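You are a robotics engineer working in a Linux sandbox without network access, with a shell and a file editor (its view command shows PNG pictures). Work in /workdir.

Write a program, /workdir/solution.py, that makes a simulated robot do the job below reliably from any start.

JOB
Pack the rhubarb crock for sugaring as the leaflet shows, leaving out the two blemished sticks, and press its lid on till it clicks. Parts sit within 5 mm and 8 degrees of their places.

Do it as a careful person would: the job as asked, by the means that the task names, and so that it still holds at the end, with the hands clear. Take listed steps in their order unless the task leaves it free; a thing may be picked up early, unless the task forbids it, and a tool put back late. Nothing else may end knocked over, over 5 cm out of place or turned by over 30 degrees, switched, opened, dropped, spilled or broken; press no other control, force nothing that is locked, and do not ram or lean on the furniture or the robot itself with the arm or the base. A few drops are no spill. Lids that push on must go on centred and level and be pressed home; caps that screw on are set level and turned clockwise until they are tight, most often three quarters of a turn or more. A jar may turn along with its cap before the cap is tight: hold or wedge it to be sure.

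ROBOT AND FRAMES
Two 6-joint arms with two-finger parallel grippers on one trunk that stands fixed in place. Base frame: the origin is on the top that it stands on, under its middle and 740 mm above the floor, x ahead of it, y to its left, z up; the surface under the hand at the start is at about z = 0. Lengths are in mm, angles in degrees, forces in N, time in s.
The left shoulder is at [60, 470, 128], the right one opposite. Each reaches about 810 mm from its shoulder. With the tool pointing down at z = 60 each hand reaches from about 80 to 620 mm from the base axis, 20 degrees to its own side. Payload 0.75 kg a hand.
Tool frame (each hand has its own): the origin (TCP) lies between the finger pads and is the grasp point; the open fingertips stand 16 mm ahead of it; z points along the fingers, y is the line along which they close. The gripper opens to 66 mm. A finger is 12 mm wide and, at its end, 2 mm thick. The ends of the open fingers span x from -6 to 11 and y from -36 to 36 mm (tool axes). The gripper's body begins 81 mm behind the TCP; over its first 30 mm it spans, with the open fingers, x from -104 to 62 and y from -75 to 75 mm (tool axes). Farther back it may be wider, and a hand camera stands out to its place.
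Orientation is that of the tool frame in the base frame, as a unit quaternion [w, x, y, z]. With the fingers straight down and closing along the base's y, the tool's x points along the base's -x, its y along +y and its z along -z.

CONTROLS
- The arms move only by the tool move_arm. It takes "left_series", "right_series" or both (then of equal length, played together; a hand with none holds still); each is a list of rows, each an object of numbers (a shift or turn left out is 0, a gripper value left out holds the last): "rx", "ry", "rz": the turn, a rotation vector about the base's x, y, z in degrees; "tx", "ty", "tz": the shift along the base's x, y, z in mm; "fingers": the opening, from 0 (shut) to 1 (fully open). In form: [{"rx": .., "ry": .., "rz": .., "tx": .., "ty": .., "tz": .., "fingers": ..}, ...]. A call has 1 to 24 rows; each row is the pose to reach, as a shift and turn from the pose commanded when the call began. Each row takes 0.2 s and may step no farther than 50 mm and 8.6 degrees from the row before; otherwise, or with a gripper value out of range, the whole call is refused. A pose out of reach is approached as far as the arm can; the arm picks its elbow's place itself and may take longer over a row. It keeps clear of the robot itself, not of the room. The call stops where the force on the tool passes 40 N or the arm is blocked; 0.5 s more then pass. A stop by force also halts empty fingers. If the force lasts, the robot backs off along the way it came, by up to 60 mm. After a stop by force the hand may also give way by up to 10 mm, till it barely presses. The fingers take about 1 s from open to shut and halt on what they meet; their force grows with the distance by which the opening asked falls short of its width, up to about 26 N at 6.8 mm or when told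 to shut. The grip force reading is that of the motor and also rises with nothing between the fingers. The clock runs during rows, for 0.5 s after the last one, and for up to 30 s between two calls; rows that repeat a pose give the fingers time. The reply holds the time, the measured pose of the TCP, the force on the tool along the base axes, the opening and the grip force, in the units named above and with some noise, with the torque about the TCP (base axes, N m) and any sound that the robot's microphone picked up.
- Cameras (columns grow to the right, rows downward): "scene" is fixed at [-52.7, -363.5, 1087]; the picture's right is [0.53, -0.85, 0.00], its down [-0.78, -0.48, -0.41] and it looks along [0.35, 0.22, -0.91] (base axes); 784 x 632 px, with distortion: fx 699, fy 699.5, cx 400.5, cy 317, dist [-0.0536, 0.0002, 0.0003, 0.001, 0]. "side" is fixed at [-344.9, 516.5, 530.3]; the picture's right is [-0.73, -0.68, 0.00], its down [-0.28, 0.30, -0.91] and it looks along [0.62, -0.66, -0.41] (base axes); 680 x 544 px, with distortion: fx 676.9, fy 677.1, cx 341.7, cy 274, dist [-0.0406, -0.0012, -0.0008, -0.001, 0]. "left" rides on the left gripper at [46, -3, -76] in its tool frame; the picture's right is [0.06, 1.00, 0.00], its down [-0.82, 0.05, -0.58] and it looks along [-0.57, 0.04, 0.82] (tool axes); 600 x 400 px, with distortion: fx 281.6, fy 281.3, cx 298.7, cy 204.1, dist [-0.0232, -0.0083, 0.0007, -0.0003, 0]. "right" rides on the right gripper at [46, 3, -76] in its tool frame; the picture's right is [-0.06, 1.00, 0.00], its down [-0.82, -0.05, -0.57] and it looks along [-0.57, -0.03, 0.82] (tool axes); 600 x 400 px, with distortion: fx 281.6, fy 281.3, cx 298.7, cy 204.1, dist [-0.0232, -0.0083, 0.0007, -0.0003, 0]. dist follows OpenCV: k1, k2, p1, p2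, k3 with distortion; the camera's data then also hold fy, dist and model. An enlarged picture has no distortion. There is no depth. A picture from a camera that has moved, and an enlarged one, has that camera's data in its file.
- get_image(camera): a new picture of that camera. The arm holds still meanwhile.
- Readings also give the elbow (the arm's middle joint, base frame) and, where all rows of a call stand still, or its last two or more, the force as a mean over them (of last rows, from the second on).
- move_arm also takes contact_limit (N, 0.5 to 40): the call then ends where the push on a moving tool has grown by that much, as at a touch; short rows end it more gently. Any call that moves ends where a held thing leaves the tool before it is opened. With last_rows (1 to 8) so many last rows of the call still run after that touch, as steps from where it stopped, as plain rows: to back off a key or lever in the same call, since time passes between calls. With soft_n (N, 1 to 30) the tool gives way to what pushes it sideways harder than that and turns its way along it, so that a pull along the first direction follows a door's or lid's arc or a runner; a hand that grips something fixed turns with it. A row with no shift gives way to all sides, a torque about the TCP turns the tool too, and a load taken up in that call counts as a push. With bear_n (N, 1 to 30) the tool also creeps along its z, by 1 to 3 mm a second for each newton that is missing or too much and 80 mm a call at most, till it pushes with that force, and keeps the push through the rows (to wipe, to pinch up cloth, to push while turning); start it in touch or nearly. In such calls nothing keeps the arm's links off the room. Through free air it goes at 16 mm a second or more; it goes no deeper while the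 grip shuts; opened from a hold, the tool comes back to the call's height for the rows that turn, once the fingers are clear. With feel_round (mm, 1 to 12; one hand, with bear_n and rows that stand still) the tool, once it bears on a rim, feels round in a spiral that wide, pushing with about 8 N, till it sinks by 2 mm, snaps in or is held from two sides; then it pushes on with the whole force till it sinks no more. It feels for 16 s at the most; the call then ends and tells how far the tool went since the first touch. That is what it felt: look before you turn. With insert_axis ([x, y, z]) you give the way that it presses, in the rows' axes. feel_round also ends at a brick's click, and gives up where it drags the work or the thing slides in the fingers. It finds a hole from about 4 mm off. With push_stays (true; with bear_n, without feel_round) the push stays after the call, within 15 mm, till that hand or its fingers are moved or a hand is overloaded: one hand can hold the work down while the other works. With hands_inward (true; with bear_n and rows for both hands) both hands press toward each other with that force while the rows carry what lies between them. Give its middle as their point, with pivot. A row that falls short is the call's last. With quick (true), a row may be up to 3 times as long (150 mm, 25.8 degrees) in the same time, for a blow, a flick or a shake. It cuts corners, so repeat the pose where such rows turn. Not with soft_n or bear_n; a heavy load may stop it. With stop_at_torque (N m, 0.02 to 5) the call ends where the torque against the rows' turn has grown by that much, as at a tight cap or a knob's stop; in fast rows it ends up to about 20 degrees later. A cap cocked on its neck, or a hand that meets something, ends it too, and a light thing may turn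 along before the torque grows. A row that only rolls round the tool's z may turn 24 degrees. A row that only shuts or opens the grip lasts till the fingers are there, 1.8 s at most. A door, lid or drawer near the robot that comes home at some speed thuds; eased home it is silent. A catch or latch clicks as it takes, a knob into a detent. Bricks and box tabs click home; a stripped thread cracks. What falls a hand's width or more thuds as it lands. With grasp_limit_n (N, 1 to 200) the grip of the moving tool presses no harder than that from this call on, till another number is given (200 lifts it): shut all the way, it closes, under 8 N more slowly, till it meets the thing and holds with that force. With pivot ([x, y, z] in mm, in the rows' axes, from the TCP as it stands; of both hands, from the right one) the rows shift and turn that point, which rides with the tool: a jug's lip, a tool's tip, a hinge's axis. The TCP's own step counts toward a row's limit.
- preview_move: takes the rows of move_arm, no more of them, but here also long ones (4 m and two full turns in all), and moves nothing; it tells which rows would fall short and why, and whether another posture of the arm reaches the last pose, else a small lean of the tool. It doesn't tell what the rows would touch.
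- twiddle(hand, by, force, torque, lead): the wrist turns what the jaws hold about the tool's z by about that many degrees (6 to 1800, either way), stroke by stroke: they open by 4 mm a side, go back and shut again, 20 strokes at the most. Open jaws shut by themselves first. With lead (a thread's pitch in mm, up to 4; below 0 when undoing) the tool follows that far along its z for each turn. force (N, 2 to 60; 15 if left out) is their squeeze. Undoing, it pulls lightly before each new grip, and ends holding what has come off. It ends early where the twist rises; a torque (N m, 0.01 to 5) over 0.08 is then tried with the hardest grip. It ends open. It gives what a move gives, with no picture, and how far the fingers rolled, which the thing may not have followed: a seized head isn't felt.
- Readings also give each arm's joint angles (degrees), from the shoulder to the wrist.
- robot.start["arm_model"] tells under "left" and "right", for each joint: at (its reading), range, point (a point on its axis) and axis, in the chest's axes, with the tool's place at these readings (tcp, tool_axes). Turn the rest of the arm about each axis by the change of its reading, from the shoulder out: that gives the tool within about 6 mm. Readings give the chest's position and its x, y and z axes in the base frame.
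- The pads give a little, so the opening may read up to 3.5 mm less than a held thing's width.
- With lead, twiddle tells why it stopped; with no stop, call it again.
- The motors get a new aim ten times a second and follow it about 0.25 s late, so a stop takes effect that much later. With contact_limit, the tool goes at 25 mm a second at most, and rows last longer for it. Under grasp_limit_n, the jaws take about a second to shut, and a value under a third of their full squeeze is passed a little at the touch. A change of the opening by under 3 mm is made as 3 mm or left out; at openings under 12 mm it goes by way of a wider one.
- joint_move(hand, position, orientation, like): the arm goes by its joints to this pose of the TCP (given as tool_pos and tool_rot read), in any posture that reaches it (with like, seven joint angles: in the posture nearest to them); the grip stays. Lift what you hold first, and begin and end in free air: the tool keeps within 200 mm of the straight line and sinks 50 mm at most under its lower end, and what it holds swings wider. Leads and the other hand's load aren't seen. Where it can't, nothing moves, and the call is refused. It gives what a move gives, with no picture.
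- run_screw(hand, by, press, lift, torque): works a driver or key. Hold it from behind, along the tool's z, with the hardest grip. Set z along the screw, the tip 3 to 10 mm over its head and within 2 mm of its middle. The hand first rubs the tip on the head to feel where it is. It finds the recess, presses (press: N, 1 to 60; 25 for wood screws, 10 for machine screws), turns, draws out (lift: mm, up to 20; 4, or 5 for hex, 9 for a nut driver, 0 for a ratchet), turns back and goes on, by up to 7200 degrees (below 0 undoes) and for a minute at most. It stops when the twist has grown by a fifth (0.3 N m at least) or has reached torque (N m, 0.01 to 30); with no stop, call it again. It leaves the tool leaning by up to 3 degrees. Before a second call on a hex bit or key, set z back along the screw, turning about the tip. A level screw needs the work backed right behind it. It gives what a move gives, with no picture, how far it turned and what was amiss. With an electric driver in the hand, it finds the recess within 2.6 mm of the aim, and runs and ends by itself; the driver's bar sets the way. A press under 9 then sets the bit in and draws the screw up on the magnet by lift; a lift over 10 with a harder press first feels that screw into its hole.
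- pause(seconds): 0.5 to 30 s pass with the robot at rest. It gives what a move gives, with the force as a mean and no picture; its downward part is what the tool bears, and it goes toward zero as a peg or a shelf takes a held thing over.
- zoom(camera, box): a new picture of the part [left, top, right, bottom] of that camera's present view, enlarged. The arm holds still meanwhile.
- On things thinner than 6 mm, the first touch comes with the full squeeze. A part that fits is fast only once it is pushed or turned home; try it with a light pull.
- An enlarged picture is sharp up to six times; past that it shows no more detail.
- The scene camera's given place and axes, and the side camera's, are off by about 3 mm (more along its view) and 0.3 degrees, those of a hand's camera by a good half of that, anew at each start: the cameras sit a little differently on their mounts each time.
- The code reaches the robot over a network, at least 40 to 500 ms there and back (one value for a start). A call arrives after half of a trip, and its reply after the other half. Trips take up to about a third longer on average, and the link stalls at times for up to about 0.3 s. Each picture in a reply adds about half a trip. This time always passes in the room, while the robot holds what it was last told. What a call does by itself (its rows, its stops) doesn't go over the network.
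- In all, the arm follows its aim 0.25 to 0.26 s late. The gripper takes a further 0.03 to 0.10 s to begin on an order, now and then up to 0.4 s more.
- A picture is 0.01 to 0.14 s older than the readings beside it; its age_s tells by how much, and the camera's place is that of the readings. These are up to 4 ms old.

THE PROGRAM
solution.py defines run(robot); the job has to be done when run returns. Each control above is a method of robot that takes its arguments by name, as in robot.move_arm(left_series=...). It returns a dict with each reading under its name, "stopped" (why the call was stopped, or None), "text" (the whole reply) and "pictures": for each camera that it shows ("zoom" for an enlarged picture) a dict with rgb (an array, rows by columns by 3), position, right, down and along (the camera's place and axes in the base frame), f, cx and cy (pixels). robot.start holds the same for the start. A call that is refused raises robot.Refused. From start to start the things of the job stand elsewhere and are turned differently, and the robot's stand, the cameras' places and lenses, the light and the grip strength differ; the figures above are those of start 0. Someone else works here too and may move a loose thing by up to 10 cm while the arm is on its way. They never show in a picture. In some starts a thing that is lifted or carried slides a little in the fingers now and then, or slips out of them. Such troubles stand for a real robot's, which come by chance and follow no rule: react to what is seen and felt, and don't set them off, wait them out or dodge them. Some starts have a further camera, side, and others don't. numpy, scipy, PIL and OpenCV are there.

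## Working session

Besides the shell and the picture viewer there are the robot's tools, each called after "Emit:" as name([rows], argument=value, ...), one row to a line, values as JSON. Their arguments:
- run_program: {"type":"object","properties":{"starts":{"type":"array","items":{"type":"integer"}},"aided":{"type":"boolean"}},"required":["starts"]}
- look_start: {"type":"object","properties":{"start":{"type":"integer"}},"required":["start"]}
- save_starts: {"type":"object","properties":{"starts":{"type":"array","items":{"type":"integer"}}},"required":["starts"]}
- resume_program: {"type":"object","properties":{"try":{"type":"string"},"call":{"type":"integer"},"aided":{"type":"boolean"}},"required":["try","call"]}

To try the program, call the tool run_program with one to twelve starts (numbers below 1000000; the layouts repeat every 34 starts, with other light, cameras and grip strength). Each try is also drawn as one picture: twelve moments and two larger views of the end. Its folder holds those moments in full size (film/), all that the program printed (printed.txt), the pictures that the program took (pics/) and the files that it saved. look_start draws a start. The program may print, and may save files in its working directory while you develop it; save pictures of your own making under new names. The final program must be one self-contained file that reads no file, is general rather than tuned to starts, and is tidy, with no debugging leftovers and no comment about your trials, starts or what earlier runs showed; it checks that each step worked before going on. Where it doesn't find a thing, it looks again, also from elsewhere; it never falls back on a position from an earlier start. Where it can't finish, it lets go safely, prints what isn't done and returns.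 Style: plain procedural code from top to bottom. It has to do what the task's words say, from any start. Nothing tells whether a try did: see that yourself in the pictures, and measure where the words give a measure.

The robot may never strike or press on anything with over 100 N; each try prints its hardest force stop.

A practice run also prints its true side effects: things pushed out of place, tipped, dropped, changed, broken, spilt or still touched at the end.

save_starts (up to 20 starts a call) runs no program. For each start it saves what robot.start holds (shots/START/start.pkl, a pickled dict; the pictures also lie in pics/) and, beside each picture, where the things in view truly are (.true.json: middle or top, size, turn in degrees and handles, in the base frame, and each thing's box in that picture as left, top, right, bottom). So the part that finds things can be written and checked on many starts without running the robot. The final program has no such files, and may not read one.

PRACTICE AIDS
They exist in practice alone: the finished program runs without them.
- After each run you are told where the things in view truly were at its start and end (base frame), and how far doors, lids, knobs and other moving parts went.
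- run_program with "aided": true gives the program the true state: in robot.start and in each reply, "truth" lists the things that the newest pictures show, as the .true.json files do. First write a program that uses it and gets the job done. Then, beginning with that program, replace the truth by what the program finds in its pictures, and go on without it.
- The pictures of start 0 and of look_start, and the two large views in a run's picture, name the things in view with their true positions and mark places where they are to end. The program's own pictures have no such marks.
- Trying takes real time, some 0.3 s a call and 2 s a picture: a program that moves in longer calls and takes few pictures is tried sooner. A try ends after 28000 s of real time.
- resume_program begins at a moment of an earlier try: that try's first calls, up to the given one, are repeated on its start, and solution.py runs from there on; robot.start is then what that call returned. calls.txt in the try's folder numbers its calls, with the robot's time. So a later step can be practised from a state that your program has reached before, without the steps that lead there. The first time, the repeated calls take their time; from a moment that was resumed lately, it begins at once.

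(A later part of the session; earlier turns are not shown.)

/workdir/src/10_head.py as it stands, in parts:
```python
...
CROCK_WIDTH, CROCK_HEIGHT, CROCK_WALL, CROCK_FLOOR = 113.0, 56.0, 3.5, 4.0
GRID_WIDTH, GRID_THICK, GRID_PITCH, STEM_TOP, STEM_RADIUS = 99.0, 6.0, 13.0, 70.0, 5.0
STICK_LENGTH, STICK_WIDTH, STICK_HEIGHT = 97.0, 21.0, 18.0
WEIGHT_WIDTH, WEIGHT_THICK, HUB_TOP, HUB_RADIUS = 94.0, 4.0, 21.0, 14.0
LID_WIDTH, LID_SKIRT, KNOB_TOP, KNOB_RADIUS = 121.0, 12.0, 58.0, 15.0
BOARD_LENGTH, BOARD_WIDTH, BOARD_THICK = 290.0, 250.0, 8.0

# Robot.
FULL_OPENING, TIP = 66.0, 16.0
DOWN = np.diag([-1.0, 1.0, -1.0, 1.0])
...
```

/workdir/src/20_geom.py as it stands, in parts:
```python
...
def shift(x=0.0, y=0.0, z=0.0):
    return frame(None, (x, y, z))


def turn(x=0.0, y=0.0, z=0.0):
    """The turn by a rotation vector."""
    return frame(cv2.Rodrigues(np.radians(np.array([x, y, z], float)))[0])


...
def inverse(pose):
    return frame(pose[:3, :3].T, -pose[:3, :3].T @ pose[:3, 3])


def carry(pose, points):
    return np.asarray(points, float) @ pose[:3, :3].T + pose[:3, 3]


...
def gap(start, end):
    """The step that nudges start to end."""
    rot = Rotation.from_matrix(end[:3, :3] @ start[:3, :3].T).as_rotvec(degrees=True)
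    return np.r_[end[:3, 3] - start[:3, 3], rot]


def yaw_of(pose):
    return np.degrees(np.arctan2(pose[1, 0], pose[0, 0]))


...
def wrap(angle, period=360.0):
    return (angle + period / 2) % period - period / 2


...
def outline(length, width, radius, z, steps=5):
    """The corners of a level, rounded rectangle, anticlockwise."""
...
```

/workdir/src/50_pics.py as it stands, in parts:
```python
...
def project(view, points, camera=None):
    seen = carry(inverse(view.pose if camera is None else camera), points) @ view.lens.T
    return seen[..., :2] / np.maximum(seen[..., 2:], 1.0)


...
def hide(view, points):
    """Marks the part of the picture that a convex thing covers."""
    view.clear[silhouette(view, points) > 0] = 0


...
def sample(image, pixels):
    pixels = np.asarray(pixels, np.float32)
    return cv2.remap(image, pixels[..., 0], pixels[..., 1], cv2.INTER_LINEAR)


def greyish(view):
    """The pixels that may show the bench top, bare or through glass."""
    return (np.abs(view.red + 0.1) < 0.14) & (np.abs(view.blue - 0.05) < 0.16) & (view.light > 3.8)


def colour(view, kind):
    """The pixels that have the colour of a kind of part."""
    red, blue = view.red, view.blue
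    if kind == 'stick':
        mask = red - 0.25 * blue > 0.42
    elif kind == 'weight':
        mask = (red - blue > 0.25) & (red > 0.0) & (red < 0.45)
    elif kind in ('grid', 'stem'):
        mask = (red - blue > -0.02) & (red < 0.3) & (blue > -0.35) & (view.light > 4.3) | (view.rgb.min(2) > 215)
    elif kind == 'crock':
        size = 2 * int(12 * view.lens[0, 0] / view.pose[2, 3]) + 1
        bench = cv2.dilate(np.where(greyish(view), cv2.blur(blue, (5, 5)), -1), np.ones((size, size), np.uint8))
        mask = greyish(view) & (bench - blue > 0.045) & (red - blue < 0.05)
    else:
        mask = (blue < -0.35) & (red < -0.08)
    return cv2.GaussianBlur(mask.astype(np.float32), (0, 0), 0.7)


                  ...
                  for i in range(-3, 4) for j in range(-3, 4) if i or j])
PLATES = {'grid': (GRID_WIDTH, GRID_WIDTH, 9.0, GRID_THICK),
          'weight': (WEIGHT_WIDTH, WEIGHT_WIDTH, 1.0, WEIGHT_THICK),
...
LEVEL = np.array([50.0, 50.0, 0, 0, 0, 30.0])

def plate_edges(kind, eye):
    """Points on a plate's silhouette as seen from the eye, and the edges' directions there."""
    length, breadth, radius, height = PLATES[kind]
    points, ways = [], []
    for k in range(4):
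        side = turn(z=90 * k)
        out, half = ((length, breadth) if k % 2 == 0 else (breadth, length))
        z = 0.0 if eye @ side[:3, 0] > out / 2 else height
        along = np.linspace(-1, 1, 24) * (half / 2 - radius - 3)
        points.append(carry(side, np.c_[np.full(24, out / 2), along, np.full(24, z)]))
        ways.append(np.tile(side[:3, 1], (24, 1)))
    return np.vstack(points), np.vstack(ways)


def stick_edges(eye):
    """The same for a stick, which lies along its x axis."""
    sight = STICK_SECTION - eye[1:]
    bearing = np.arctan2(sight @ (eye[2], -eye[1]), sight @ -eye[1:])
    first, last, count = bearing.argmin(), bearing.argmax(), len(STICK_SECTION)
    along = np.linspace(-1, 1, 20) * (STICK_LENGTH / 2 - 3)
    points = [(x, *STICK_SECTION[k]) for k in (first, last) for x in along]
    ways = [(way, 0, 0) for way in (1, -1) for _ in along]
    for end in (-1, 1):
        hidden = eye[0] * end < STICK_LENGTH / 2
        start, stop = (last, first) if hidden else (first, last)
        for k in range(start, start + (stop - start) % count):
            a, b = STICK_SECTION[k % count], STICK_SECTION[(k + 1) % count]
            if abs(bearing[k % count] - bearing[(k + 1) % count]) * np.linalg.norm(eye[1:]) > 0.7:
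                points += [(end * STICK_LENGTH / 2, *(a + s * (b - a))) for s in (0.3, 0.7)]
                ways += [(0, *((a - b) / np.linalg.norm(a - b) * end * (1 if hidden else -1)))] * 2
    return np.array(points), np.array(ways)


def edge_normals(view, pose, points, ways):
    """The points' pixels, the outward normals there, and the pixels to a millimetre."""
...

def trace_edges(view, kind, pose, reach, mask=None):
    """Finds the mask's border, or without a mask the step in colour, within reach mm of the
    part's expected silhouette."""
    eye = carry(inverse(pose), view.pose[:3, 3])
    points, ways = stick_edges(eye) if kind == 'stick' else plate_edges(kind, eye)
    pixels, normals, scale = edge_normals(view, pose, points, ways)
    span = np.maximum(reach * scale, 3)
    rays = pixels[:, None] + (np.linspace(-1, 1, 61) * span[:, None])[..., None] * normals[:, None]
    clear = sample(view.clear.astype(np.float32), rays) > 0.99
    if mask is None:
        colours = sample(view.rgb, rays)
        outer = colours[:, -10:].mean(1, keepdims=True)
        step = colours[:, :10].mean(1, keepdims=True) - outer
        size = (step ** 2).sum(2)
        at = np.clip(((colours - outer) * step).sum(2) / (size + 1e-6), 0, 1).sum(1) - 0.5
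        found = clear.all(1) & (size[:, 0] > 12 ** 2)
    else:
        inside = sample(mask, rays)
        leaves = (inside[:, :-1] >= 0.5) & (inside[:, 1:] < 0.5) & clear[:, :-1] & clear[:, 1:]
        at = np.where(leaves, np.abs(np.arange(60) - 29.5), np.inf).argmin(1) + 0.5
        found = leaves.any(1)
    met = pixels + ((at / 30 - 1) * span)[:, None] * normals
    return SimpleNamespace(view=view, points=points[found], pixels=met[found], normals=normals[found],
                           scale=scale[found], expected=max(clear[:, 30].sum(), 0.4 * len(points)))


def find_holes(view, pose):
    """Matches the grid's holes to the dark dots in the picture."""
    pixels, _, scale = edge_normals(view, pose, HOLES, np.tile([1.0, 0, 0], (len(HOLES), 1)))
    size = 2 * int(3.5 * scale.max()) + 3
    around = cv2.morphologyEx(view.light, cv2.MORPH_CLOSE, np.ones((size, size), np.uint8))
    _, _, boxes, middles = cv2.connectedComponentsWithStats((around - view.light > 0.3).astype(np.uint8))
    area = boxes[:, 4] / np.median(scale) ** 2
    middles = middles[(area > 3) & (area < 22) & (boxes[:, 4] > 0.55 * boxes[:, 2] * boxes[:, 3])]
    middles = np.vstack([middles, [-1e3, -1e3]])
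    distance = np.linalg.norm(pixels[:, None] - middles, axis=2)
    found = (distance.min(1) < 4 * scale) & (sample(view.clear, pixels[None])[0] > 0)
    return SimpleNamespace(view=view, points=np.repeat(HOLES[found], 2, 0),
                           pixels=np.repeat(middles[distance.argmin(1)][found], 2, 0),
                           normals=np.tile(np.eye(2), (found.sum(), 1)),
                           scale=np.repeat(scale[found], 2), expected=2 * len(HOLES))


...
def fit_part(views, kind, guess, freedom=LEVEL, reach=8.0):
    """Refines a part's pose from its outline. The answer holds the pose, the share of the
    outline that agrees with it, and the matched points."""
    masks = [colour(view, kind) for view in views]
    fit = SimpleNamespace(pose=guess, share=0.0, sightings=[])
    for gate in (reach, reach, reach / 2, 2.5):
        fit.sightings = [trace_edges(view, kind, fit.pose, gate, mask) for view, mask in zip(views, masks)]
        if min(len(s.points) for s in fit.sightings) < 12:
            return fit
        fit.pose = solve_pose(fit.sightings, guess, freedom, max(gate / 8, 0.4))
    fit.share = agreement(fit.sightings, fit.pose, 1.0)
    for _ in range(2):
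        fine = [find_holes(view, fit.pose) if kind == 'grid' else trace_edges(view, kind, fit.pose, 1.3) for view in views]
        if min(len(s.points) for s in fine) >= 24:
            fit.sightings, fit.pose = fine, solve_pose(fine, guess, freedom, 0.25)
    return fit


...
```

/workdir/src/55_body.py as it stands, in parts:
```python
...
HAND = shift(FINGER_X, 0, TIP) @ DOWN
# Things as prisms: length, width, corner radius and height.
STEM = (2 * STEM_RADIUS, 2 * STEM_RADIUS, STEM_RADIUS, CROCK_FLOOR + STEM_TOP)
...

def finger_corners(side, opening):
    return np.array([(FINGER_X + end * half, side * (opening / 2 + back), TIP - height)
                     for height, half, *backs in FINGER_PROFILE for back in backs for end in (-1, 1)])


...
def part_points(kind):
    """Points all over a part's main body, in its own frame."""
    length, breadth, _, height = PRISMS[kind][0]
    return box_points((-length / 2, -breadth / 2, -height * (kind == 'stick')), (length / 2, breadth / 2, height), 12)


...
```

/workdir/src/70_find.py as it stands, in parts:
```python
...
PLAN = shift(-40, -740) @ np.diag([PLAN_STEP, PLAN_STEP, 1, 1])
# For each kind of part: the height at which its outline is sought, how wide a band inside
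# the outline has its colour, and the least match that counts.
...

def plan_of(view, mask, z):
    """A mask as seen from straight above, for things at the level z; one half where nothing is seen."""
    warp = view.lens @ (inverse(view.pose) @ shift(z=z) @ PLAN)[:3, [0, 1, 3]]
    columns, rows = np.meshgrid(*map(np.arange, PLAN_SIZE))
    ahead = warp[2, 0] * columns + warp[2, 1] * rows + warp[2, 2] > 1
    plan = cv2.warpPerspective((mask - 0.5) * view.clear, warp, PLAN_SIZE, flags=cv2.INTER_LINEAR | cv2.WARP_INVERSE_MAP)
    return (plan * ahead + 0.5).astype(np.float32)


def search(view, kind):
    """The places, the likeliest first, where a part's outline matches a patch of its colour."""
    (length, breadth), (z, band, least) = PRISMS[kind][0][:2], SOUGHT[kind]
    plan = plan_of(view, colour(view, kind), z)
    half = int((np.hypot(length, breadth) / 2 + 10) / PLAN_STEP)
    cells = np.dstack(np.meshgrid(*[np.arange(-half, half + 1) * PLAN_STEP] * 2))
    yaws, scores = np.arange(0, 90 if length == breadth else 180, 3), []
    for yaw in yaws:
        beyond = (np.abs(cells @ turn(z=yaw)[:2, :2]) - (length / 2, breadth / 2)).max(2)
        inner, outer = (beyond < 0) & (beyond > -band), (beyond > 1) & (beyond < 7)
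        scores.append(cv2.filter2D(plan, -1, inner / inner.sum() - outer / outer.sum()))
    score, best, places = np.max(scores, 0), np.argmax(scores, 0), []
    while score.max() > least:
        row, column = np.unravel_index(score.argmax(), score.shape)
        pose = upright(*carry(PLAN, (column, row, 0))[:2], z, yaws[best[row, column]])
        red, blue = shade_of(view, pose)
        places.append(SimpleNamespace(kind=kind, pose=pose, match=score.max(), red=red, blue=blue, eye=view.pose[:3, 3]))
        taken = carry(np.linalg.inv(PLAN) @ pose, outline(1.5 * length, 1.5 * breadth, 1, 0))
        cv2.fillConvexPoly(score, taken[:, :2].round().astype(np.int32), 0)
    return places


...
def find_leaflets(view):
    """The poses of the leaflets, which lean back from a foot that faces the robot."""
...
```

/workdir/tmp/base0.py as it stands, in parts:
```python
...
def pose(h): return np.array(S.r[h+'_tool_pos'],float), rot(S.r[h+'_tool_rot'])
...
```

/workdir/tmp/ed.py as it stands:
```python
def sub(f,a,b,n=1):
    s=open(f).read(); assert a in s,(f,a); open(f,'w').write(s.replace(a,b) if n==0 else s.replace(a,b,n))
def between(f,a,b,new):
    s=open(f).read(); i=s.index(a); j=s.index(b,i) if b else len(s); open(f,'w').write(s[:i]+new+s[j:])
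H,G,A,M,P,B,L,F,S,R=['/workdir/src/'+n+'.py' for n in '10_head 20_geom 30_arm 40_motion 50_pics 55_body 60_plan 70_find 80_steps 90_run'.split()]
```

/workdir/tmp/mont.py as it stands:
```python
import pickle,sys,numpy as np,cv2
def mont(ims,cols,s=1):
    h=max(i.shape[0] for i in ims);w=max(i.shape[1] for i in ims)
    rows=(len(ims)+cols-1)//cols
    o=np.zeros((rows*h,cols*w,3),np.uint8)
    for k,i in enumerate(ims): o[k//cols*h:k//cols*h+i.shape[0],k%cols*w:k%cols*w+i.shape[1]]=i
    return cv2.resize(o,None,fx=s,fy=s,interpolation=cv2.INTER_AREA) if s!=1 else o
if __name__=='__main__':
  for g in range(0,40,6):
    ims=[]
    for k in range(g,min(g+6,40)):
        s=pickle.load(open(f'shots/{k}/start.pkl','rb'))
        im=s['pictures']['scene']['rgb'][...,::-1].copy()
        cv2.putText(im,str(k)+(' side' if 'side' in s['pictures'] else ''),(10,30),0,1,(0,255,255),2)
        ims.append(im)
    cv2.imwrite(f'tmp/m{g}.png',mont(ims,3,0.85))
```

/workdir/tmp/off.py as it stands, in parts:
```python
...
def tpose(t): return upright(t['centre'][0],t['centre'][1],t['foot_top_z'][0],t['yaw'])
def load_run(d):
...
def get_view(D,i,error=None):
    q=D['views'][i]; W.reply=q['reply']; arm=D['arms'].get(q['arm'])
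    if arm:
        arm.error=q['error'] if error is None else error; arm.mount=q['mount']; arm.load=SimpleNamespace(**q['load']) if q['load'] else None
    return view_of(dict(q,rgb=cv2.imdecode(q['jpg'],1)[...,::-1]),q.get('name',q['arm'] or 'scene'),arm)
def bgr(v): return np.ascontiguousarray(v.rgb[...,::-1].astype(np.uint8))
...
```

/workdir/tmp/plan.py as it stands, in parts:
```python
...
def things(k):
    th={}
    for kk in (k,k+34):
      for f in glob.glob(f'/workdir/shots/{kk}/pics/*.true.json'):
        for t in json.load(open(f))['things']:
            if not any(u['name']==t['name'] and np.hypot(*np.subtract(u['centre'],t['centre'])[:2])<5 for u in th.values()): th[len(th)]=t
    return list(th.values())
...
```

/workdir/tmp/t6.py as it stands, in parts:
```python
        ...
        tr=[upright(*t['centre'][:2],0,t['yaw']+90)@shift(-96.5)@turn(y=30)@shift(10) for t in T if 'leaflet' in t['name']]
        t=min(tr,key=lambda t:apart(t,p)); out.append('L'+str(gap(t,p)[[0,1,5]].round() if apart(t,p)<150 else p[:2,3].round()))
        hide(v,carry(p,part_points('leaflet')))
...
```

```bash
cd /workdir/tmp; sed -i 's/t=min(tr,key=lambda t:apart(t,p));/t=min(tr+[np.eye(4)],key=lambda t:apart(t,p));/' t6.py; python3 t6.py
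```

```text
102 L[12.  3. -0.]|L[507. 570.]|bo 0.87(6,0)|cr 0.48(4,-1) 0.27! 0.25! 0.24! 0.23! 0.22! 0.21! 0.20!|we 0.85(6,0)1.03|gr 0.82(6,1)0.15|li 0.76(6,1)|st n10 0.69
103 L[ 507. -150.]|L[507. 582.]|bo 0.88(13,0)|cr 0.68(14,0) 0.29! 0.26! 0.21! 0.21!|we 0.85(14,0)0.80|gr 0.85(15,-1)0.15|li 0.77(14,0)|st n10 0.74
104 L[18. -6.  0.]|L[561. 614.]|bo 0.73(12,1)|cr 0.53(10,-1) 0.31! 0.26! 0.24! 0.23! 0.23! 0.23! 0.22! 0.22! 0.21! 0.20!|we 0.85(15,2)0.96|gr 0.81(13,0)0.15|li 0.61(13,-1)|st n10 0.78
105 L[ 2.  5. -0.]|bo 0.85(0,0)|cr 0.52(1,0) 0.26! 0.25! 0.25! 0.20!|we 0.74(1,0)0.35|gr 0.86!0.35 0.85(1,0)0.12|li 0.79(1,-1)|st n10 0.71
106 L[ 2. -2. -0.]|L[503. 618.]|bo 0.77(4,0)|cr 0.66(7,-2) 0.38! 0.30! 0.27! 0.24! 0.24! 0.23! 0.22! 0.21!|we 0.86(7,0)0.93|gr 0.86(6,-1)0.03|li 0.65(9,-2)|st n10 0.77
107 L[-2.  5.  0.]|L[543. 622.]|bo 0.74(10,0)|cr 0.48(11,-3) 0.28! 0.27! 0.26! 0.25! 0.22! 0.20!|we 0.85(7,0)1.03|gr 0.86(7,0)0.13|li|st n10 0.76
108 L[-2.  6.  1.]|L[497. 674.]|bo 0.75(8,1)|cr 0.61(11,-1) 0.27! 0.24! 0.22! 0.22! 0.22! 0.22! 0.22! 0.21! 0.21!|we 0.85(11,1)0.98|gr 0.84(8,0)0.15|li 0.70(13,0)|st n10 0.74
109 L[6. 3. 0.]|L[503. 616.]|bo 0.77(2,0)|cr 0.69(4,-1) 0.31! 0.27! 0.27! 0.26! 0.26! 0.23! 0.22! 0.22! 0.21! 0.21! 0.20! 0.20!|we 0.82(2,-1)1.02|gr 0.82(1,1)0.14|li 0.75(1,0)|st n10 0.76
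110 L[-3. -8.  0.]|L[541. 656.]|bo 0.87(14,0)|cr 0.85(11,-1) 0.26! 0.23! 0.21! 0.20!|we 0.87(13,0)0.97|gr 0.87(11,-2)0.15|li 0.81(12,1) 0.52!|st n10 0.76
111 L[-1. -1.  0.]|L[493. 620.]|bo 0.68(4,-1)|cr 0.72(2,1) 0.30! 0.26! 0.25! 0.23! 0.20!|we 0.76(4,1)0.34|gr 0.83!0.34 0.79(5,1)0.14|li 0.60(4,1)|st n10 0.74
112 L[  2. -10.  -1.]|L[501. 602.]|bo 0.70(12,-2)|cr 0.57(11,0) 0.31! 0.27! 0.25! 0.20! 0.20!|we 0.86(11,-2)1.04|gr 0.85(11,1)0.15|li 0.77(13,-1)|st n10 0.80
113 L[6. 8. 0.]|L[549. 726.]|bo 0.86(4,0)|cr 0.48(5,2) 0.32! 0.29! 0.25! 0.24! 0.20! 0.20! 0.20!|we 0.84(7,0)1.01|gr 0.81(6,1)0.15|li 0.67(5,0)|st n10 0.73
```

```bash
cd /workdir/tmp; cat > t7.py <<'E'
import off
from off import *
from plan import things
V=[]
for k in range(102,114):
    D=load_run(f'/workdir/runs/011_start{k}'); v=get_view(D,0); T=things(k%34)
    for p in find_leaflets(v): hide(v,carry(p,part_points('leaflet')))
    V.append((v,[t for t in T if t['name']=='glass crock'][0]))
def mk(rad,lo,hi,er):
    def colour(view,kind):
        g=greyish(view)&(view.red-view.blue<0.05)
        size=2*int(rad*view.lens[0,0]/view.pose[2,3])+1
        b=cv2.blur(view.blue,(5,5)); gg=cv2.erode(g.astype(np.uint8),np.ones((7,7),np.uint8))>0
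        bench=cv2.dilate(np.where(gg,b,-1),np.ones((size,size),np.uint8))
        m=np.clip((bench-view.blue-lo)/(hi-lo),0,1)
        ok=cv2.erode(g.astype(np.uint8),np.ones((er,er),np.uint8))>0
        return np.where(ok,m,.4).astype(np.float32)
    return colour
for rad,band,lo,hi,er in ((12,6,.02,.07,3),(25,15,.02,.07,3),(25,15,.02,.07,5),(40,25,.02,.08,5),(60,50,.02,.08,5),(25,10,.03,.06,5)):
    off.colour=mk(rad,lo,hi,er); off.SOUGHT['crock']=(56,band,.15); o=[];f=[]
    for v,t in V:
        c=off.search(v,'crock'); d=[np.hypot(*(t['centre'][:2]-q.pose[:2,3])) for q in c]
        o.append(max([q.match for q,e in zip(c,d) if e<25]+[0])); f.append(max([q.match for q,e in zip(c,d) if e>=25]+[0]))
    print(rad,band,lo,hi,er,np.array(o),np.max(f).round(2))
E
python3 t7.py
```

```text
12 6 0.02 0.07 3 [0.45 0.6  0.49 0.5  0.54 0.45 0.52 0.59 0.8  0.59 0.52 0.38] 0.39
25 15 0.02 0.07 3 [0.53 0.66 0.46 0.51 0.59 0.53 0.6  0.56 0.79 0.63 0.61 0.46] 0.54
25 15 0.02 0.07 5 [0.53 0.66 0.46 0.5  0.59 0.53 0.6  0.56 0.76 0.63 0.61 0.45] 0.52
40 25 0.02 0.08 5 [0.55 0.67 0.5  0.55 0.58 0.   0.59 0.58 0.67 0.62 0.62 0.52] 0.59
60 50 0.02 0.08 5 [0.57 0.63 0.5  0.61 0.59 0.   0.6  0.57 0.59 0.63 0.62 0.57] 0.59
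25 10 0.03 0.06 5 [0.58 0.71 0.5  0.5  0.67 0.59 0.68 0.59 0.86 0.69 0.68 0.46] 0.42
```

```bash
cd /workdir/tmp; cat >> t7.py <<'E'
off.colour=mk(25,.03,.06,5); off.SOUGHT['crock']=(56,10,.3); ims=[]
for v,t in [V[i] for i in (0,2,3,4,5,11)]:
    im=cv2.cvtColor((plan_of(v,off.colour(v,'crock'),56)*255).astype(np.uint8),cv2.COLOR_GRAY2BGR)
    for q in off.search(v,'crock'):
        P=carry(np.linalg.inv(PLAN)@q.pose,outline(113,113,1,0))[:,:2]; cv2.polylines(im,[P.astype(np.int32)],True,(0,0,255)); cv2.putText(im,'%.2f'%q.match,tuple(P[0].astype(int)),0,.5,(0,255,255))
    ims.append(im[:600,:300])
cv2.imwrite('a.png',mont(ims,6,1))
E
sed -i 's/^for rad,band,lo,hi,er in .*/for rad,band,lo,hi,er in ():/' t7.py; python3 t7.py
```

```text
(no output)
```

View /workdir/tmp/a.png

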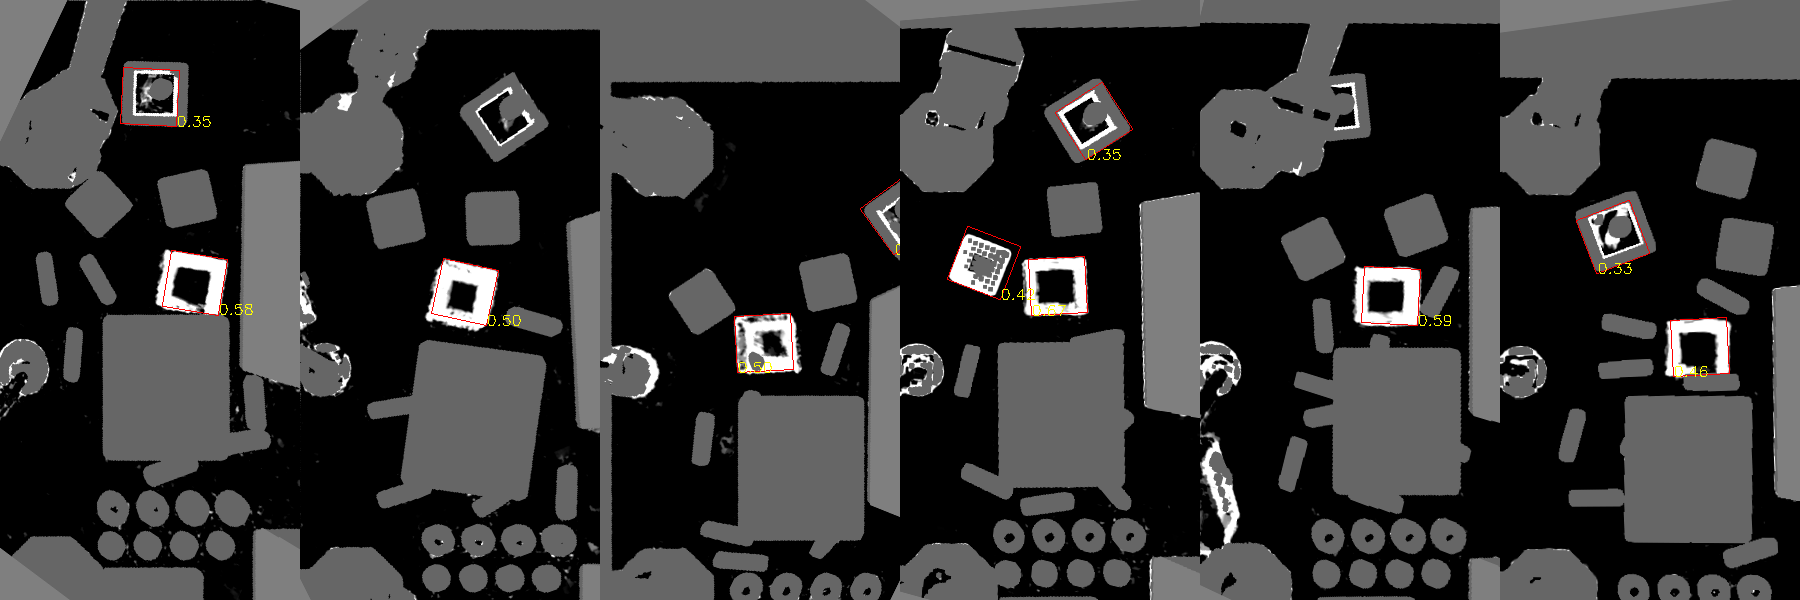

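```bash
cd /workdir/tmp; python3 - <<'E'
exec(open('/workdir/tmp/ed.py').read())
between(P,"def greyish(view):","def colour(view, kind):",'''def greyish(view):
    """The pixels that may show the bench top, bare or through glass."""
    return ((np.abs(view.red + 0.1) < 0.14) & (np.abs(view.blue - 0.05) < 0.16) & (view.red - view.blue < 0.05)
            & (view.light > 3.8) & (view.rgb.min(2) < 215)).astype(np.uint8)


''')
between(P,"        size = 2 * int(12","    else:\n        mask = (blue < -0.35)",'''        size = 2 * int(25 * view.lens[0, 0] / view.pose[2, 3]) + 1
        grey = cv2.erode(greyish(view), np.ones((5, 5), np.uint8)) > 0
        bench = cv2.dilate(np.where(grey, cv2.blur(blue, (5, 5)), -1), np.ones((size, size), np.uint8))
        mask = grey & (bench - blue > 0.045)
''')
between(F,"# For each kind of part: the height","def plan_of",'''# For each kind of part: the height at which its outline is sought, how wide a band inside the
# outline has its colour, how far outside that colour has ended, and the least match that counts.
SOUGHT = {'board': (8, 10, 1, 0.5), 'weight': (3, 8, 1, 0.65), 'grid': (5, 8, 1, 0.65), 'lid': (8, 5, 1, 0.5),
          'crock': (45, 7, 8, 0.2), 'stick': (12, 11, 1, 0.55)}


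''')
sub(F,"(z, band, least) =","(z, band, fringe, least) =")
sub(F,"(beyond > 1) & (beyond < 7)","(beyond > fringe) & (beyond < fringe + 6)")

between(P,"def plate_edges(kind, eye):","def stick_edges",'''def plate_edges(kind, eye):
    """Points on a plate's silhouette as seen from the eye, and the edges' directions there.
    Of the crock these are its rim; of the lid the sides that its dome does not hide, and its knob."""
    length, breadth, radius, height = PRISMS[kind][0]
    edges = [round_edges(KNOB_RADIUS, KNOB_FOOT, KNOB_TOP - 0.5, eye)] if kind == 'lid' else []
    for k in range(4):
        side = turn(z=90 * k)
        out, half = ((length, breadth) if k % 2 == 0 else (breadth, length))
        z = 0.0 if eye @ side[:3, 0] > out / 2 and kind != 'crock' else height
        along = np.linspace(-1, 1, 24) * (half / 2 - radius - 3)
        if kind != 'lid' or eye @ side[:3, 0] > 0:
            edges.append((carry(side, np.c_[np.full(24, out / 2), along, np.full(24, z)]), np.tile(side[:3, 1], (24, 1))))
    return map(np.vstack, zip(*edges))


def round_edges(radius, low, high, eye):
    """The same for an upright cylinder."""
    angles = np.radians(np.arange(0, 360, 10))
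    out = np.c_[np.cos(angles), np.sin(angles)]
    return np.c_[radius * out, np.where(out @ eye[:2] > radius, low, high)], np.c_[-out[:, 1], out[:, 0], 0 * angles]


def stem_edges(eye):
    """The same for the tip of the grid's stem."""
    points, ways = round_edges(STEM_RADIUS, 0, STEM_SHOULDER, eye)
    back = eye[:2] / np.linalg.norm(eye[:2])
    flanks = [(-side * STEM_RADIUS * back[1], side * STEM_RADIUS * back[0], STEM_SHOULDER - down)
              for side in (1, -1) for down in range(1, 9)]
    far = points[:, 2] > 0
    return np.vstack([points[far], flanks]), np.vstack([ways[far], np.repeat([(0, 0, -1), (0, 0, 1)], 8, 0)])


''')
between(P,"def trace_edges(","def find_holes",'''def mask_border(mask, rays):
    """On each ray, the step out of the mask that is nearest to the ray's middle."""
    inside = sample(mask, rays)
    leaves = (inside[:, :-1] >= 0.5) & (inside[:, 1:] < 0.5)
    return np.where(leaves, np.abs(np.arange(60) - 29.5), np.inf).argmin(1) + 0.5, leaves.any(1)


def colour_border(view, rays):
    """On each ray, the place where the colour is halfway between those of its ends."""
    colours = sample(view.rgb, rays)
    outer = colours[:, -10:].mean(1, keepdims=True)
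    step = colours[:, :10].mean(1, keepdims=True) - outer
    size = (step ** 2).sum(2)
    return np.clip(((colours - outer) * step).sum(2) / (size + 1e-6), 0, 1).sum(1) - 0.5, size[:, 0] > 12 ** 2


def glass_border(view, rays, reach):
    """On each ray, the steepest step from greenish glass out to the bluer bench top."""
    way = (rays[:, -1:] - rays[:, :1]) / (2 * reach)
    rise = 0
    for aside in (-1.5, -0.5, 0.5, 1.5):
        inner, outer = (rays + out * way + aside * way[..., ::-1] * (1, -1) for out in (-1.2, 1.2))
        grey = sample(greyish(view), inner) & sample(greyish(view), outer)
        rise += grey * (sample(view.blue, outer) - sample(view.blue, inner)) / 4
    rise *= np.abs(np.arange(61) - rise.argmax(1)[:, None]) < 45 / reach
    crest = np.maximum(rise - 0.6 * rise.max(1, keepdims=True), 0) + 1e-9
    return crest @ np.arange(61) / crest.sum(1), rise.max(1) > 0.035


def trace_edges(view, kind, pose, reach, mask=None):
    """Finds a part's border within reach mm of its expected silhouette, by its mask if one is given."""
    eye = carry(inverse(pose), view.pose[:3, 3])
    points, ways = stick_edges(eye) if kind == 'stick' else stem_edges(eye) if kind == 'stem' else plate_edges(kind, eye)
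    pixels, normals, scale = edge_normals(view, pose, points, ways)
    span = np.maximum(reach * scale, 3)
    rays = pixels[:, None] + (np.linspace(-1, 1, 61) * span[:, None])[..., None] * normals[:, None]
    at, found = (glass_border(view, rays, reach) if kind == 'crock' else
                 colour_border(view, rays) if mask is None else mask_border(mask, rays))
    met = pixels + ((at / 30 - 1) * span)[:, None] * normals
    clear = view.clear.astype(np.float32)
    found &= (sample(clear, met[:, None] + np.outer(scale, (-1.3, 1.3))[..., None] * normals[:, None]) > 0.99).all(1)
    return SimpleNamespace(view=view, points=points[found], pixels=met[found], normals=normals[found], scale=scale[found],
                           expected=max(sample(clear, pixels[None]).sum(), 0.4 * len(points)))


''')
between(P,"PLATES = {","LEVEL =","")
sub(P,"""        fine = [find_holes(view, fit.pose) if kind == 'grid' else trace_edges(view, kind, fit.pose, 1.3) for view in views]
        if min(len(s.points) for s in fine) >= 24:""","""        fine = [find_holes(view, fit.pose) if kind == 'grid' else trace_edges(view, kind, fit.pose, 1.3) for view in views]
        if kind != 'crock' and min(len(s.points) for s in fine) >= 24:""")
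between(B,"# Things as prisms","def finger_corners","\n\n")
sub(H,"\n# Robot.",'''STEM_SHOULDER, KNOB_FOOT = 66.0, 46.5

# Things as prisms: length, width, corner radius and height.
STEM = (2 * STEM_RADIUS, 2 * STEM_RADIUS, STEM_RADIUS, CROCK_FLOOR + STEM_TOP)
PRISMS = {'crock': [(CROCK_WIDTH, CROCK_WIDTH, 9, CROCK_HEIGHT), STEM],
          'grid': [(GRID_WIDTH, GRID_WIDTH, 9, GRID_THICK), STEM],
          'weight': [(WEIGHT_WIDTH, WEIGHT_WIDTH, 1, WEIGHT_THICK), (2 * HUB_RADIUS, 2 * HUB_RADIUS, HUB_RADIUS, HUB_TOP)],
          'lid': [(LID_WIDTH, LID_WIDTH, 1, LID_SKIRT), (112, 112, 10, KNOB_FOOT),
                  (2 * KNOB_RADIUS, 2 * KNOB_RADIUS, KNOB_RADIUS, KNOB_TOP)],
          'board': [(BOARD_LENGTH, BOARD_WIDTH, 12, BOARD_THICK)],
          'stick': [(STICK_LENGTH, STICK_WIDTH, 1, STICK_HEIGHT / 2)],
          'blemished': [(STICK_LENGTH, STICK_WIDTH, 1, STICK_HEIGHT / 2)],
          'leaflet': [(20, 430, 1, 310)],
          'mast foot': [(100, 100, 50, 92)],
          'mast': [(44, 44, 22, 700)],
          'arm foot': [(205, 205, 90, 30), (130, 130, 65, 190)]}

# Robot.''')
sub(H,"8.0\n\nSTEM_SH","8.0\nSTEM_SH") if "8.0\n\nSTEM_SH" in open(H).read() else None
E
python3 t6.py | cut -d'|' -f1- | sed 's/.*|cr/cr/; s/|st.*//'
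cat > t8.py <<'E'
from off import *
FR=np.array([30,30,2,0,0,15.])
for k in range(102,114):
    D=load_run(f'/workdir/runs/011_start{k}'); C=D['views'][4]['crock']; o=[]
    for i in [i for i,q in enumerate(D['views']) if q['arm'] and q['where'][1] in('measure_crock','body')]:
        v=get_view(D,i); c=search(v,'crock')
        if not c: o.append('none'); continue
        g=shift(z=-45)@c[0].pose; g=g@turn(z=yaw_of(C)-yaw_of(g)-wrap(yaw_of(C)-yaw_of(g),90))
        f=fit_part([v],'crock',g,FR,12); o.append(f'{c[0].match:.2f} {gap(C,g)[[0,1,5]].round()} {f.share:.2f} {gap(C,f.pose)[[0,1,2,5]].round(1)}')
    v=get_view(D,len(D['views'])-2); t=[t for n in D['log'] for t in n[3].get('truth',[]) if t['name']=='crock lid'][0]
    f=fit_part([v],'lid',shift(5,-6)@tpose(t),LEVEL+(0,0,2,0,0,0),20); o.append(f'lid {f.share:.2f} {gap(tpose(t),f.pose)[[0,1,2,5]].round(1)}')
    print(k,' | '.join(o))
D=load_run('/workdir/runs/010_start2')
for c in (34,72,179,268,396,504,528,92,137,195,248,309,362,436,491):
    i=D['idx'][c]; v=get_view(D,i); a=D['arms']['right']; C=D['views'][i+1]['crock']
    if a.load: hide(v,carry(v.tool@a.load.held,part_points('stick')*1.1))
    s=search(v,'crock'); f=fit_part([v],'crock',shift(3,-4)@C@turn(z=2),FR,8); o=f'{c} {s[0].match if s else 0:.2f} {f.share:.2f} {gap(C,f.pose)[[0,1,2,5]].round(1)}'
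    if not a.load and c>34:
        g=fit_part([v],'stem',shift(z=5)@f.pose,np.array([5,5,0,0,0,0.]),5); o+=f' stem {g.share:.2f} {gap(f.pose,g.pose)[:2].round(1)}'
        if c in (72,):
            g=fit_part([v],'grid',shift(z=5)@f.pose,np.array([5,5,3,2,2,5.]),5); o+=f' grid {g.share:.2f} {gap(f.pose,g.pose).round(1)}'
        if c==528:
            g=fit_part([v],'weight',shift(z=47)@f.pose,np.array([5,5,8,5,5,8.]),8); o+=f' weight {g.share:.2f} {gap(f.pose,g.pose).round(1)}'
    print(o)
E
python3 t8.py
```

```text
cr 0.87(2,-1) 0.35! 0.28! 0.26! 0.24! 0.22! 0.22! 0.21!
cr 0.98(14,0) 0.32! 0.24! 0.24! 0.24! 0.23! 0.23! 0.22! 0.21!
cr 0.95(10,-1) 0.33! 0.27! 0.25! 0.23! 0.23! 0.22! 0.21! 0.21!
cr 0.77(3,0) 0.38! 0.29! 0.23! 0.22! 0.21! 0.21! 0.20!
cr 0.93(7,1) 0.38! 0.23! 0.22! 0.22! 0.22! 0.22! 0.20!
cr 0.92(9,0) 0.40! 0.27! 0.27! 0.26! 0.26! 0.26! 0.23! 0.21! 0.21! 0.20! 0.20!
cr 0.95(11,-1) 0.37! 0.25! 0.23! 0.23! 0.23! 0.22! 0.22! 0.21! 0.20!
cr 0.98(3,2) 0.34! 0.26! 0.26! 0.25! 0.25! 0.25! 0.23! 0.21!
cr 0.94(11,2) 0.37! 0.26! 0.23! 0.22!
cr 0.96(2,1) 0.28! 0.27! 0.26! 0.25! 0.22!
cr 0.93(11,0) 0.35! 0.25! 0.25! 0.24! 0.23! 0.22! 0.20!
cr 0.79(3,-1) 0.35! 0.26! 0.25! 0.24! 0.23! 0.21! 0.21!
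102 0.91 [ 4.  1. -4.] 0.74 [ 1.5  0.7 -1.8 -0.7] | 0.79 [ 2.  3. -1.] 0.70 [ 0.2  0.4  1.2 -0.6] | lid 0.92 [ 0.5  1.1 -1.  -0.7]
103 0.93 [2. 1. 0.] 0.85 [ 0.8  1.7 -1.5  0.8] | 0.99 [4. 5. 0.] 0.83 [1.1 0.7 0.2 0.7] | lid 0.96 [ 2.6  1.  -2.7  0.7]
104 0.95 [ 6.  1. -1.] 0.87 [ 2.6 -1.9 -1.1 -0.2] | 0.99 [ 4.  1. -1.] 0.95 [ 2.1 -2.5 -0.1 -0. ] | lid 0.98 [-3.3 -2.2 -0.5  0.1]
105 0.92 [ 1.  3. -3.] 0.91 [-1.8  3.8 -1.1 -0. ] | 0.95 [1. 5. 0.] 0.93 [-1.4  2.7 -1.8  0.1] | lid 0.97 [ 2.   8.4 -2.2  0.1]
106 0.95 [ 1. -1. -2.] 0.94 [ 0.2 -2.  -1.  -0.6] | 0.99 [ 3.  1. -2.] 0.89 [-0.  -3.   0.  -0.1] | lid 0.97 [-2.4 -3.6 -1.  -0.2]
107 0.93 [ 5.  0. -3.] 0.92 [ 1.4 -0.8  0.1 -0.2] | 0.99 [ 5.  2. -3.] 0.95 [ 1.7 -0.7  0.6  0.1] | lid 0.94 [-2.3 -1.  -1.2 -0.5]
108 0.94 [ 5.  0. -1.] 0.88 [-0.2  0.7 -0.8 -0.6] | 0.99 [ 3.  2. -1.] 0.88 [ 0.3 -0.2  0.6 -0.6] | lid 0.97 [-0.9  0.7 -1.8  0.4]
109 0.92 [ 4.  2. -4.] 0.87 [ 1.2  1.1 -1.3  0.1] | 0.95 [ 2.  2. -4.] 0.79 [ 0.5 -1.   2.3 -0.3] | lid 0.94 [-0.1 -1.7 -0.4  0.1]
110 0.96 [ 5. -1. -1.] 0.96 [ 0.2 -1.  -1.6  0.9] | 0.95 [-1.  1. -1.] 0.91 [ 0.5 -0.7 -1.1  0.9] | lid 0.96 [ 0.3 -1.6 -1.9  0.2]
111 0.95 [ 4. -4.  1.] 0.89 [ 1.5 -5.1 -1.9  0.3] | 0.99 [ 4. -2.  1.] 0.84 [ 1.2 -4.9 -0.2  0.2] | lid 0.98 [-5.3 -6.7 -0.6  0.1]
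112 0.95 [ 5.  2. -3.] 0.84 [ 1.8  1.6 -0.8  0.2] | 0.98 [ 3.  4. -0.] 0.88 [1.1 0.5 1.8 0. ] | lid 0.98 [ 1.  -0.2 -1.  -0.4]
113 0.83 [ 5. -3. -4.] 0.70 [ 1.1  0.3 -0.3  0.4] | 0.78 [3. 3. 2.] 0.72 [0.9 0.  1.9 0.3] | lid 0.97 [-0.2  0.4 -1.1 -0. ]
34 0.99 0.86 [ 0.6 -0.  -1.1 -0.4]
72 0.84 0.89 [ 0.4  0.1 -0.9 -0.5] stem 0.00 [0. 0.] grid 0.98 [ 0.6 -0.5  6.4 -0.   0.   0.1]
179 0.77 0.89 [ 0.6  0.5 -1.8 -0.4] stem 0.00 [0. 0.]
268 0.81 0.91 [ 0.7  0.2 -1.7 -0.4] stem 0.31 [ 1.5 -0.3]
396 0.71 0.93 [ 0.7  0.4 -1.4 -0.3] stem 0.52 [ 1.6 -0.4]
504 0.56 0.88 [ 0.3  0.2 -1.4 -0.4] stem 0.54 [ 1.6 -0.4]
528 0.57 0.89 [ 0.6  0.4 -1.9 -0.5] stem 0.52 [ 0.4 -0.8] weight 0.98 [-0.5 -0.4 48.9 -0.1 -0.2  0.8]
92 0.33 0.92 [ 0.2  0.1 -0.9 -0.3]
137 0.34 0.87 [-0.1 -0.  -0.9 -1.1]
195 0.31 0.93 [-0.2  0.3 -1.3 -0.4]
248 0.33 0.97 [-0.1  0.4 -1.  -0.8]
309 0.26 0.85 [ 1.4 -4.8 -2.4 -0.4]
362 0.28 0.90 [ 1.3 -4.6 -2.4 -0.2]
436 0.00 0.91 [ 0.8 -0.7 -2.6 -0.7]
491 0.21 0.95 [ 0.3 -0.9 -2.4 -0.3]
```

```bash
cd /workdir/tmp; python3 - <<'E'
exec(open('/workdir/tmp/ed.py').read())
between(P,"    rise = 0\n    for aside","    rise *= np.abs",'''    bench, rise = np.where(greyish(view), view.blue, -1), 0
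    for aside in (-1.5, -0.5, 0.5, 1.5):
        inner, outer = (rays + out * way + aside * way[..., ::-1] * (1, -1) for out in (-1.2, 1.2))
        beyond = sample(bench, outer)
        step = beyond - sample(view.blue, inner)
        rise += step * ((beyond > beyond.max(1, keepdims=True) - 0.05) & (step < 0.3)) / 4
''')
sub(P,"    edges = [round_edges(KNOB","    if kind == 'crock':\n        length = breadth = length - 0.8\n    edges = [round_edges(KNOB")
sub(F,"'crock': (45, 7, 8, 0.2)","'crock': (45, 7, 8, 0.5)")
E
python3 t8.py | cut -c1-150; cat > t9.py <<'E'
from off import *
D=load_run('/workdir/runs/010_start2'); ims=[]
for c in (268,396,504,528):
    i=D['idx'][c]; v=get_view(D,i); C=D['views'][i+1]['crock']
    f=fit_part([v],'crock',C,np.array([30,30,2,0,0,15.]),8)
    g=fit_part([v],'stem',shift(z=5)@f.pose,np.array([5,5,0,0,0,0.]),5)
    px=project(v,carry(g.pose,(0,0,66))).round().astype(int); s=6
    for src in (bgr(v),cv2.cvtColor((colour(v,'stem')*255).astype(np.uint8),8)):
        im=cv2.resize(src[px[1]-40:px[1]+30,px[0]-35:px[0]+35],None,fx=s,fy=s,interpolation=cv2.INTER_CUBIC)
        for p in g.sightings[0].pixels: cv2.circle(im,tuple(((p-px+(35.5,40.5))*s).astype(int).tolist()),2,(0,255,0),-1)
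        for p in project(v,carry(g.pose,stem_edges(carry(inverse(g.pose),v.pose[:3,3]))[0])): cv2.circle(im,tuple(((p-px+(35.5,40.5))*s).astype(int).tolist()),2,(255,0,0),-1)
        ims.append(im)
cv2.imwrite('a.png',mont(ims,4,1))
E
python3 t9.py
```

```text
102 0.91 [ 4.  1. -4.] 0.78 [ 0.3  0.9  0.8 -0.2] | 0.79 [ 2.  3. -1.] 0.65 [-0.7  0.3  5.1 -0.2] | lid 0.92 [ 0.5  1.1 -1.  -0.7]
103 0.93 [2. 1. 0.] 0.87 [ 0.3  1.7 -0.1  0.8] | 0.99 [4. 5. 0.] 0.84 [0.6 0.1 2.4 0.6] | lid 0.96 [ 2.6  1.  -2.7  0.7]
104 0.95 [ 6.  1. -1.] 0.90 [ 2.1 -2.   0.3 -0.2] | 0.99 [ 4.  1. -1.] 0.95 [ 1.8 -3.   2.  -0. ] | lid 0.98 [-3.3 -2.2 -0.5  0.1]
105 0.92 [ 1.  3. -3.] 0.91 [-2.3  3.9  0.2 -0.1] | 0.95 [1. 5. 0.] 0.93 [-1.7  2.1  0.4  0.1] | lid 0.97 [ 2.   8.4 -2.2  0.1]
106 0.95 [ 1. -1. -2.] 0.96 [-0.4 -1.9  0.6 -0.6] | 0.99 [ 3.  1. -2.] 0.89 [-0.4 -3.5  2.1 -0.2] | lid 0.97 [-2.4 -3.6 -1.  -0.2]
107 0.93 [ 5.  0. -3.] 0.93 [ 0.8 -0.8  1.7 -0.3] | 0.99 [ 5.  2. -3.] 0.95 [ 1.3 -1.1  2.6 -0. ] | lid 0.94 [-2.3 -1.  -1.2 -0.5]
108 0.94 [ 5.  0. -1.] 0.92 [-1.2  0.8  1.  -0.8] | 0.99 [ 3.  2. -1.] 0.89 [-0.1 -0.9  2.7 -0.7] | lid 0.97 [-0.9  0.7 -1.8  0.4]
109 0.92 [ 4.  2. -4.] 0.90 [0.3 1.  0.4 0.1] | 0.95 [ 2.  2. -4.] 0.81 [ 0.4 -1.7  4.4 -0.3] | lid 0.94 [-0.1 -1.7 -0.4  0.1]
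110 0.96 [ 5. -1. -1.] 0.97 [-0.2 -0.8 -0.2  0.9] | 0.95 [-1.  1. -1.] 0.91 [ 0.2 -1.3  1.   0.9] | lid 0.96 [ 0.3 -1.6 -1.9  0.2]
111 0.95 [ 4. -4.  1.] 0.90 [ 1.  -5.  -0.5  0.3] | 0.99 [ 4. -2.  1.] 0.85 [ 0.8 -5.4  1.9  0.2] | lid 0.98 [-5.3 -6.7 -0.6  0.1]
112 0.95 [ 5.  2. -3.] 0.86 [1.2 1.6 0.7 0.1] | 0.98 [ 3.  4. -0.] 0.89 [ 0.8 -0.   3.8 -0.1] | lid 0.98 [ 1.  -0.2 -1.  -0.4]
113 0.83 [ 5. -3. -4.] 0.73 [0.5 0.4 1.3 0.3] | 0.78 [3. 3. 2.] 0.72 [ 0.6 -0.5  4.   0.3] | lid 0.97 [-0.2  0.4 -1.1 -0. ]
34 0.99 0.90 [-0.1 -0.2  0.6 -0.4]
72 0.84 0.94 [-0.3  0.   0.7 -0.4] stem 0.00 [0. 0.] grid 0.98 [ 1.3 -0.3  4.8 -0.   0.1  0. ]
179 0.77 0.92 [-0.   0.4 -0.3 -0.4] stem 0.00 [0. 0.]
268 0.81 0.94 [ 0.2  0.2 -0.2 -0.4] stem 0.31 [ 1.5 -0.3]
396 0.71 0.94 [ 0.1  0.4  0.1 -0.3] stem 0.52 [ 1.6 -0.4]
504 0.56 0.89 [-0.2  0.2  0.1 -0.3] stem 0.54 [ 1.5 -0.4]
528 0.57 0.91 [-0.   0.4 -0.4 -0.4] stem 0.52 [ 0.4 -0.8] weight 0.97 [ 0.  -0.3 47.4 -0.1 -0.2  0.8]
92 0.00 0.61 [-3.7  0.8  0.1  3.2]
137 0.00 0.89 [-1.   0.3  0.2 -0.5]
195 0.00 0.97 [-0.9  0.1 -0.2 -0.4]
248 0.00 0.98 [-0.9  0.6  0.1 -0.5]
309 0.00 0.95 [ 0.7 -0.7 -1.4 -0.7]
362 0.00 0.99 [ 0.3 -0.6 -1.1 -0.4]
436 0.00 0.97 [ 0.9 -0.4 -1.4 -0.7]
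491 0.00 0.96 [ 0.1 -0.7 -1.3 -0.4]
```

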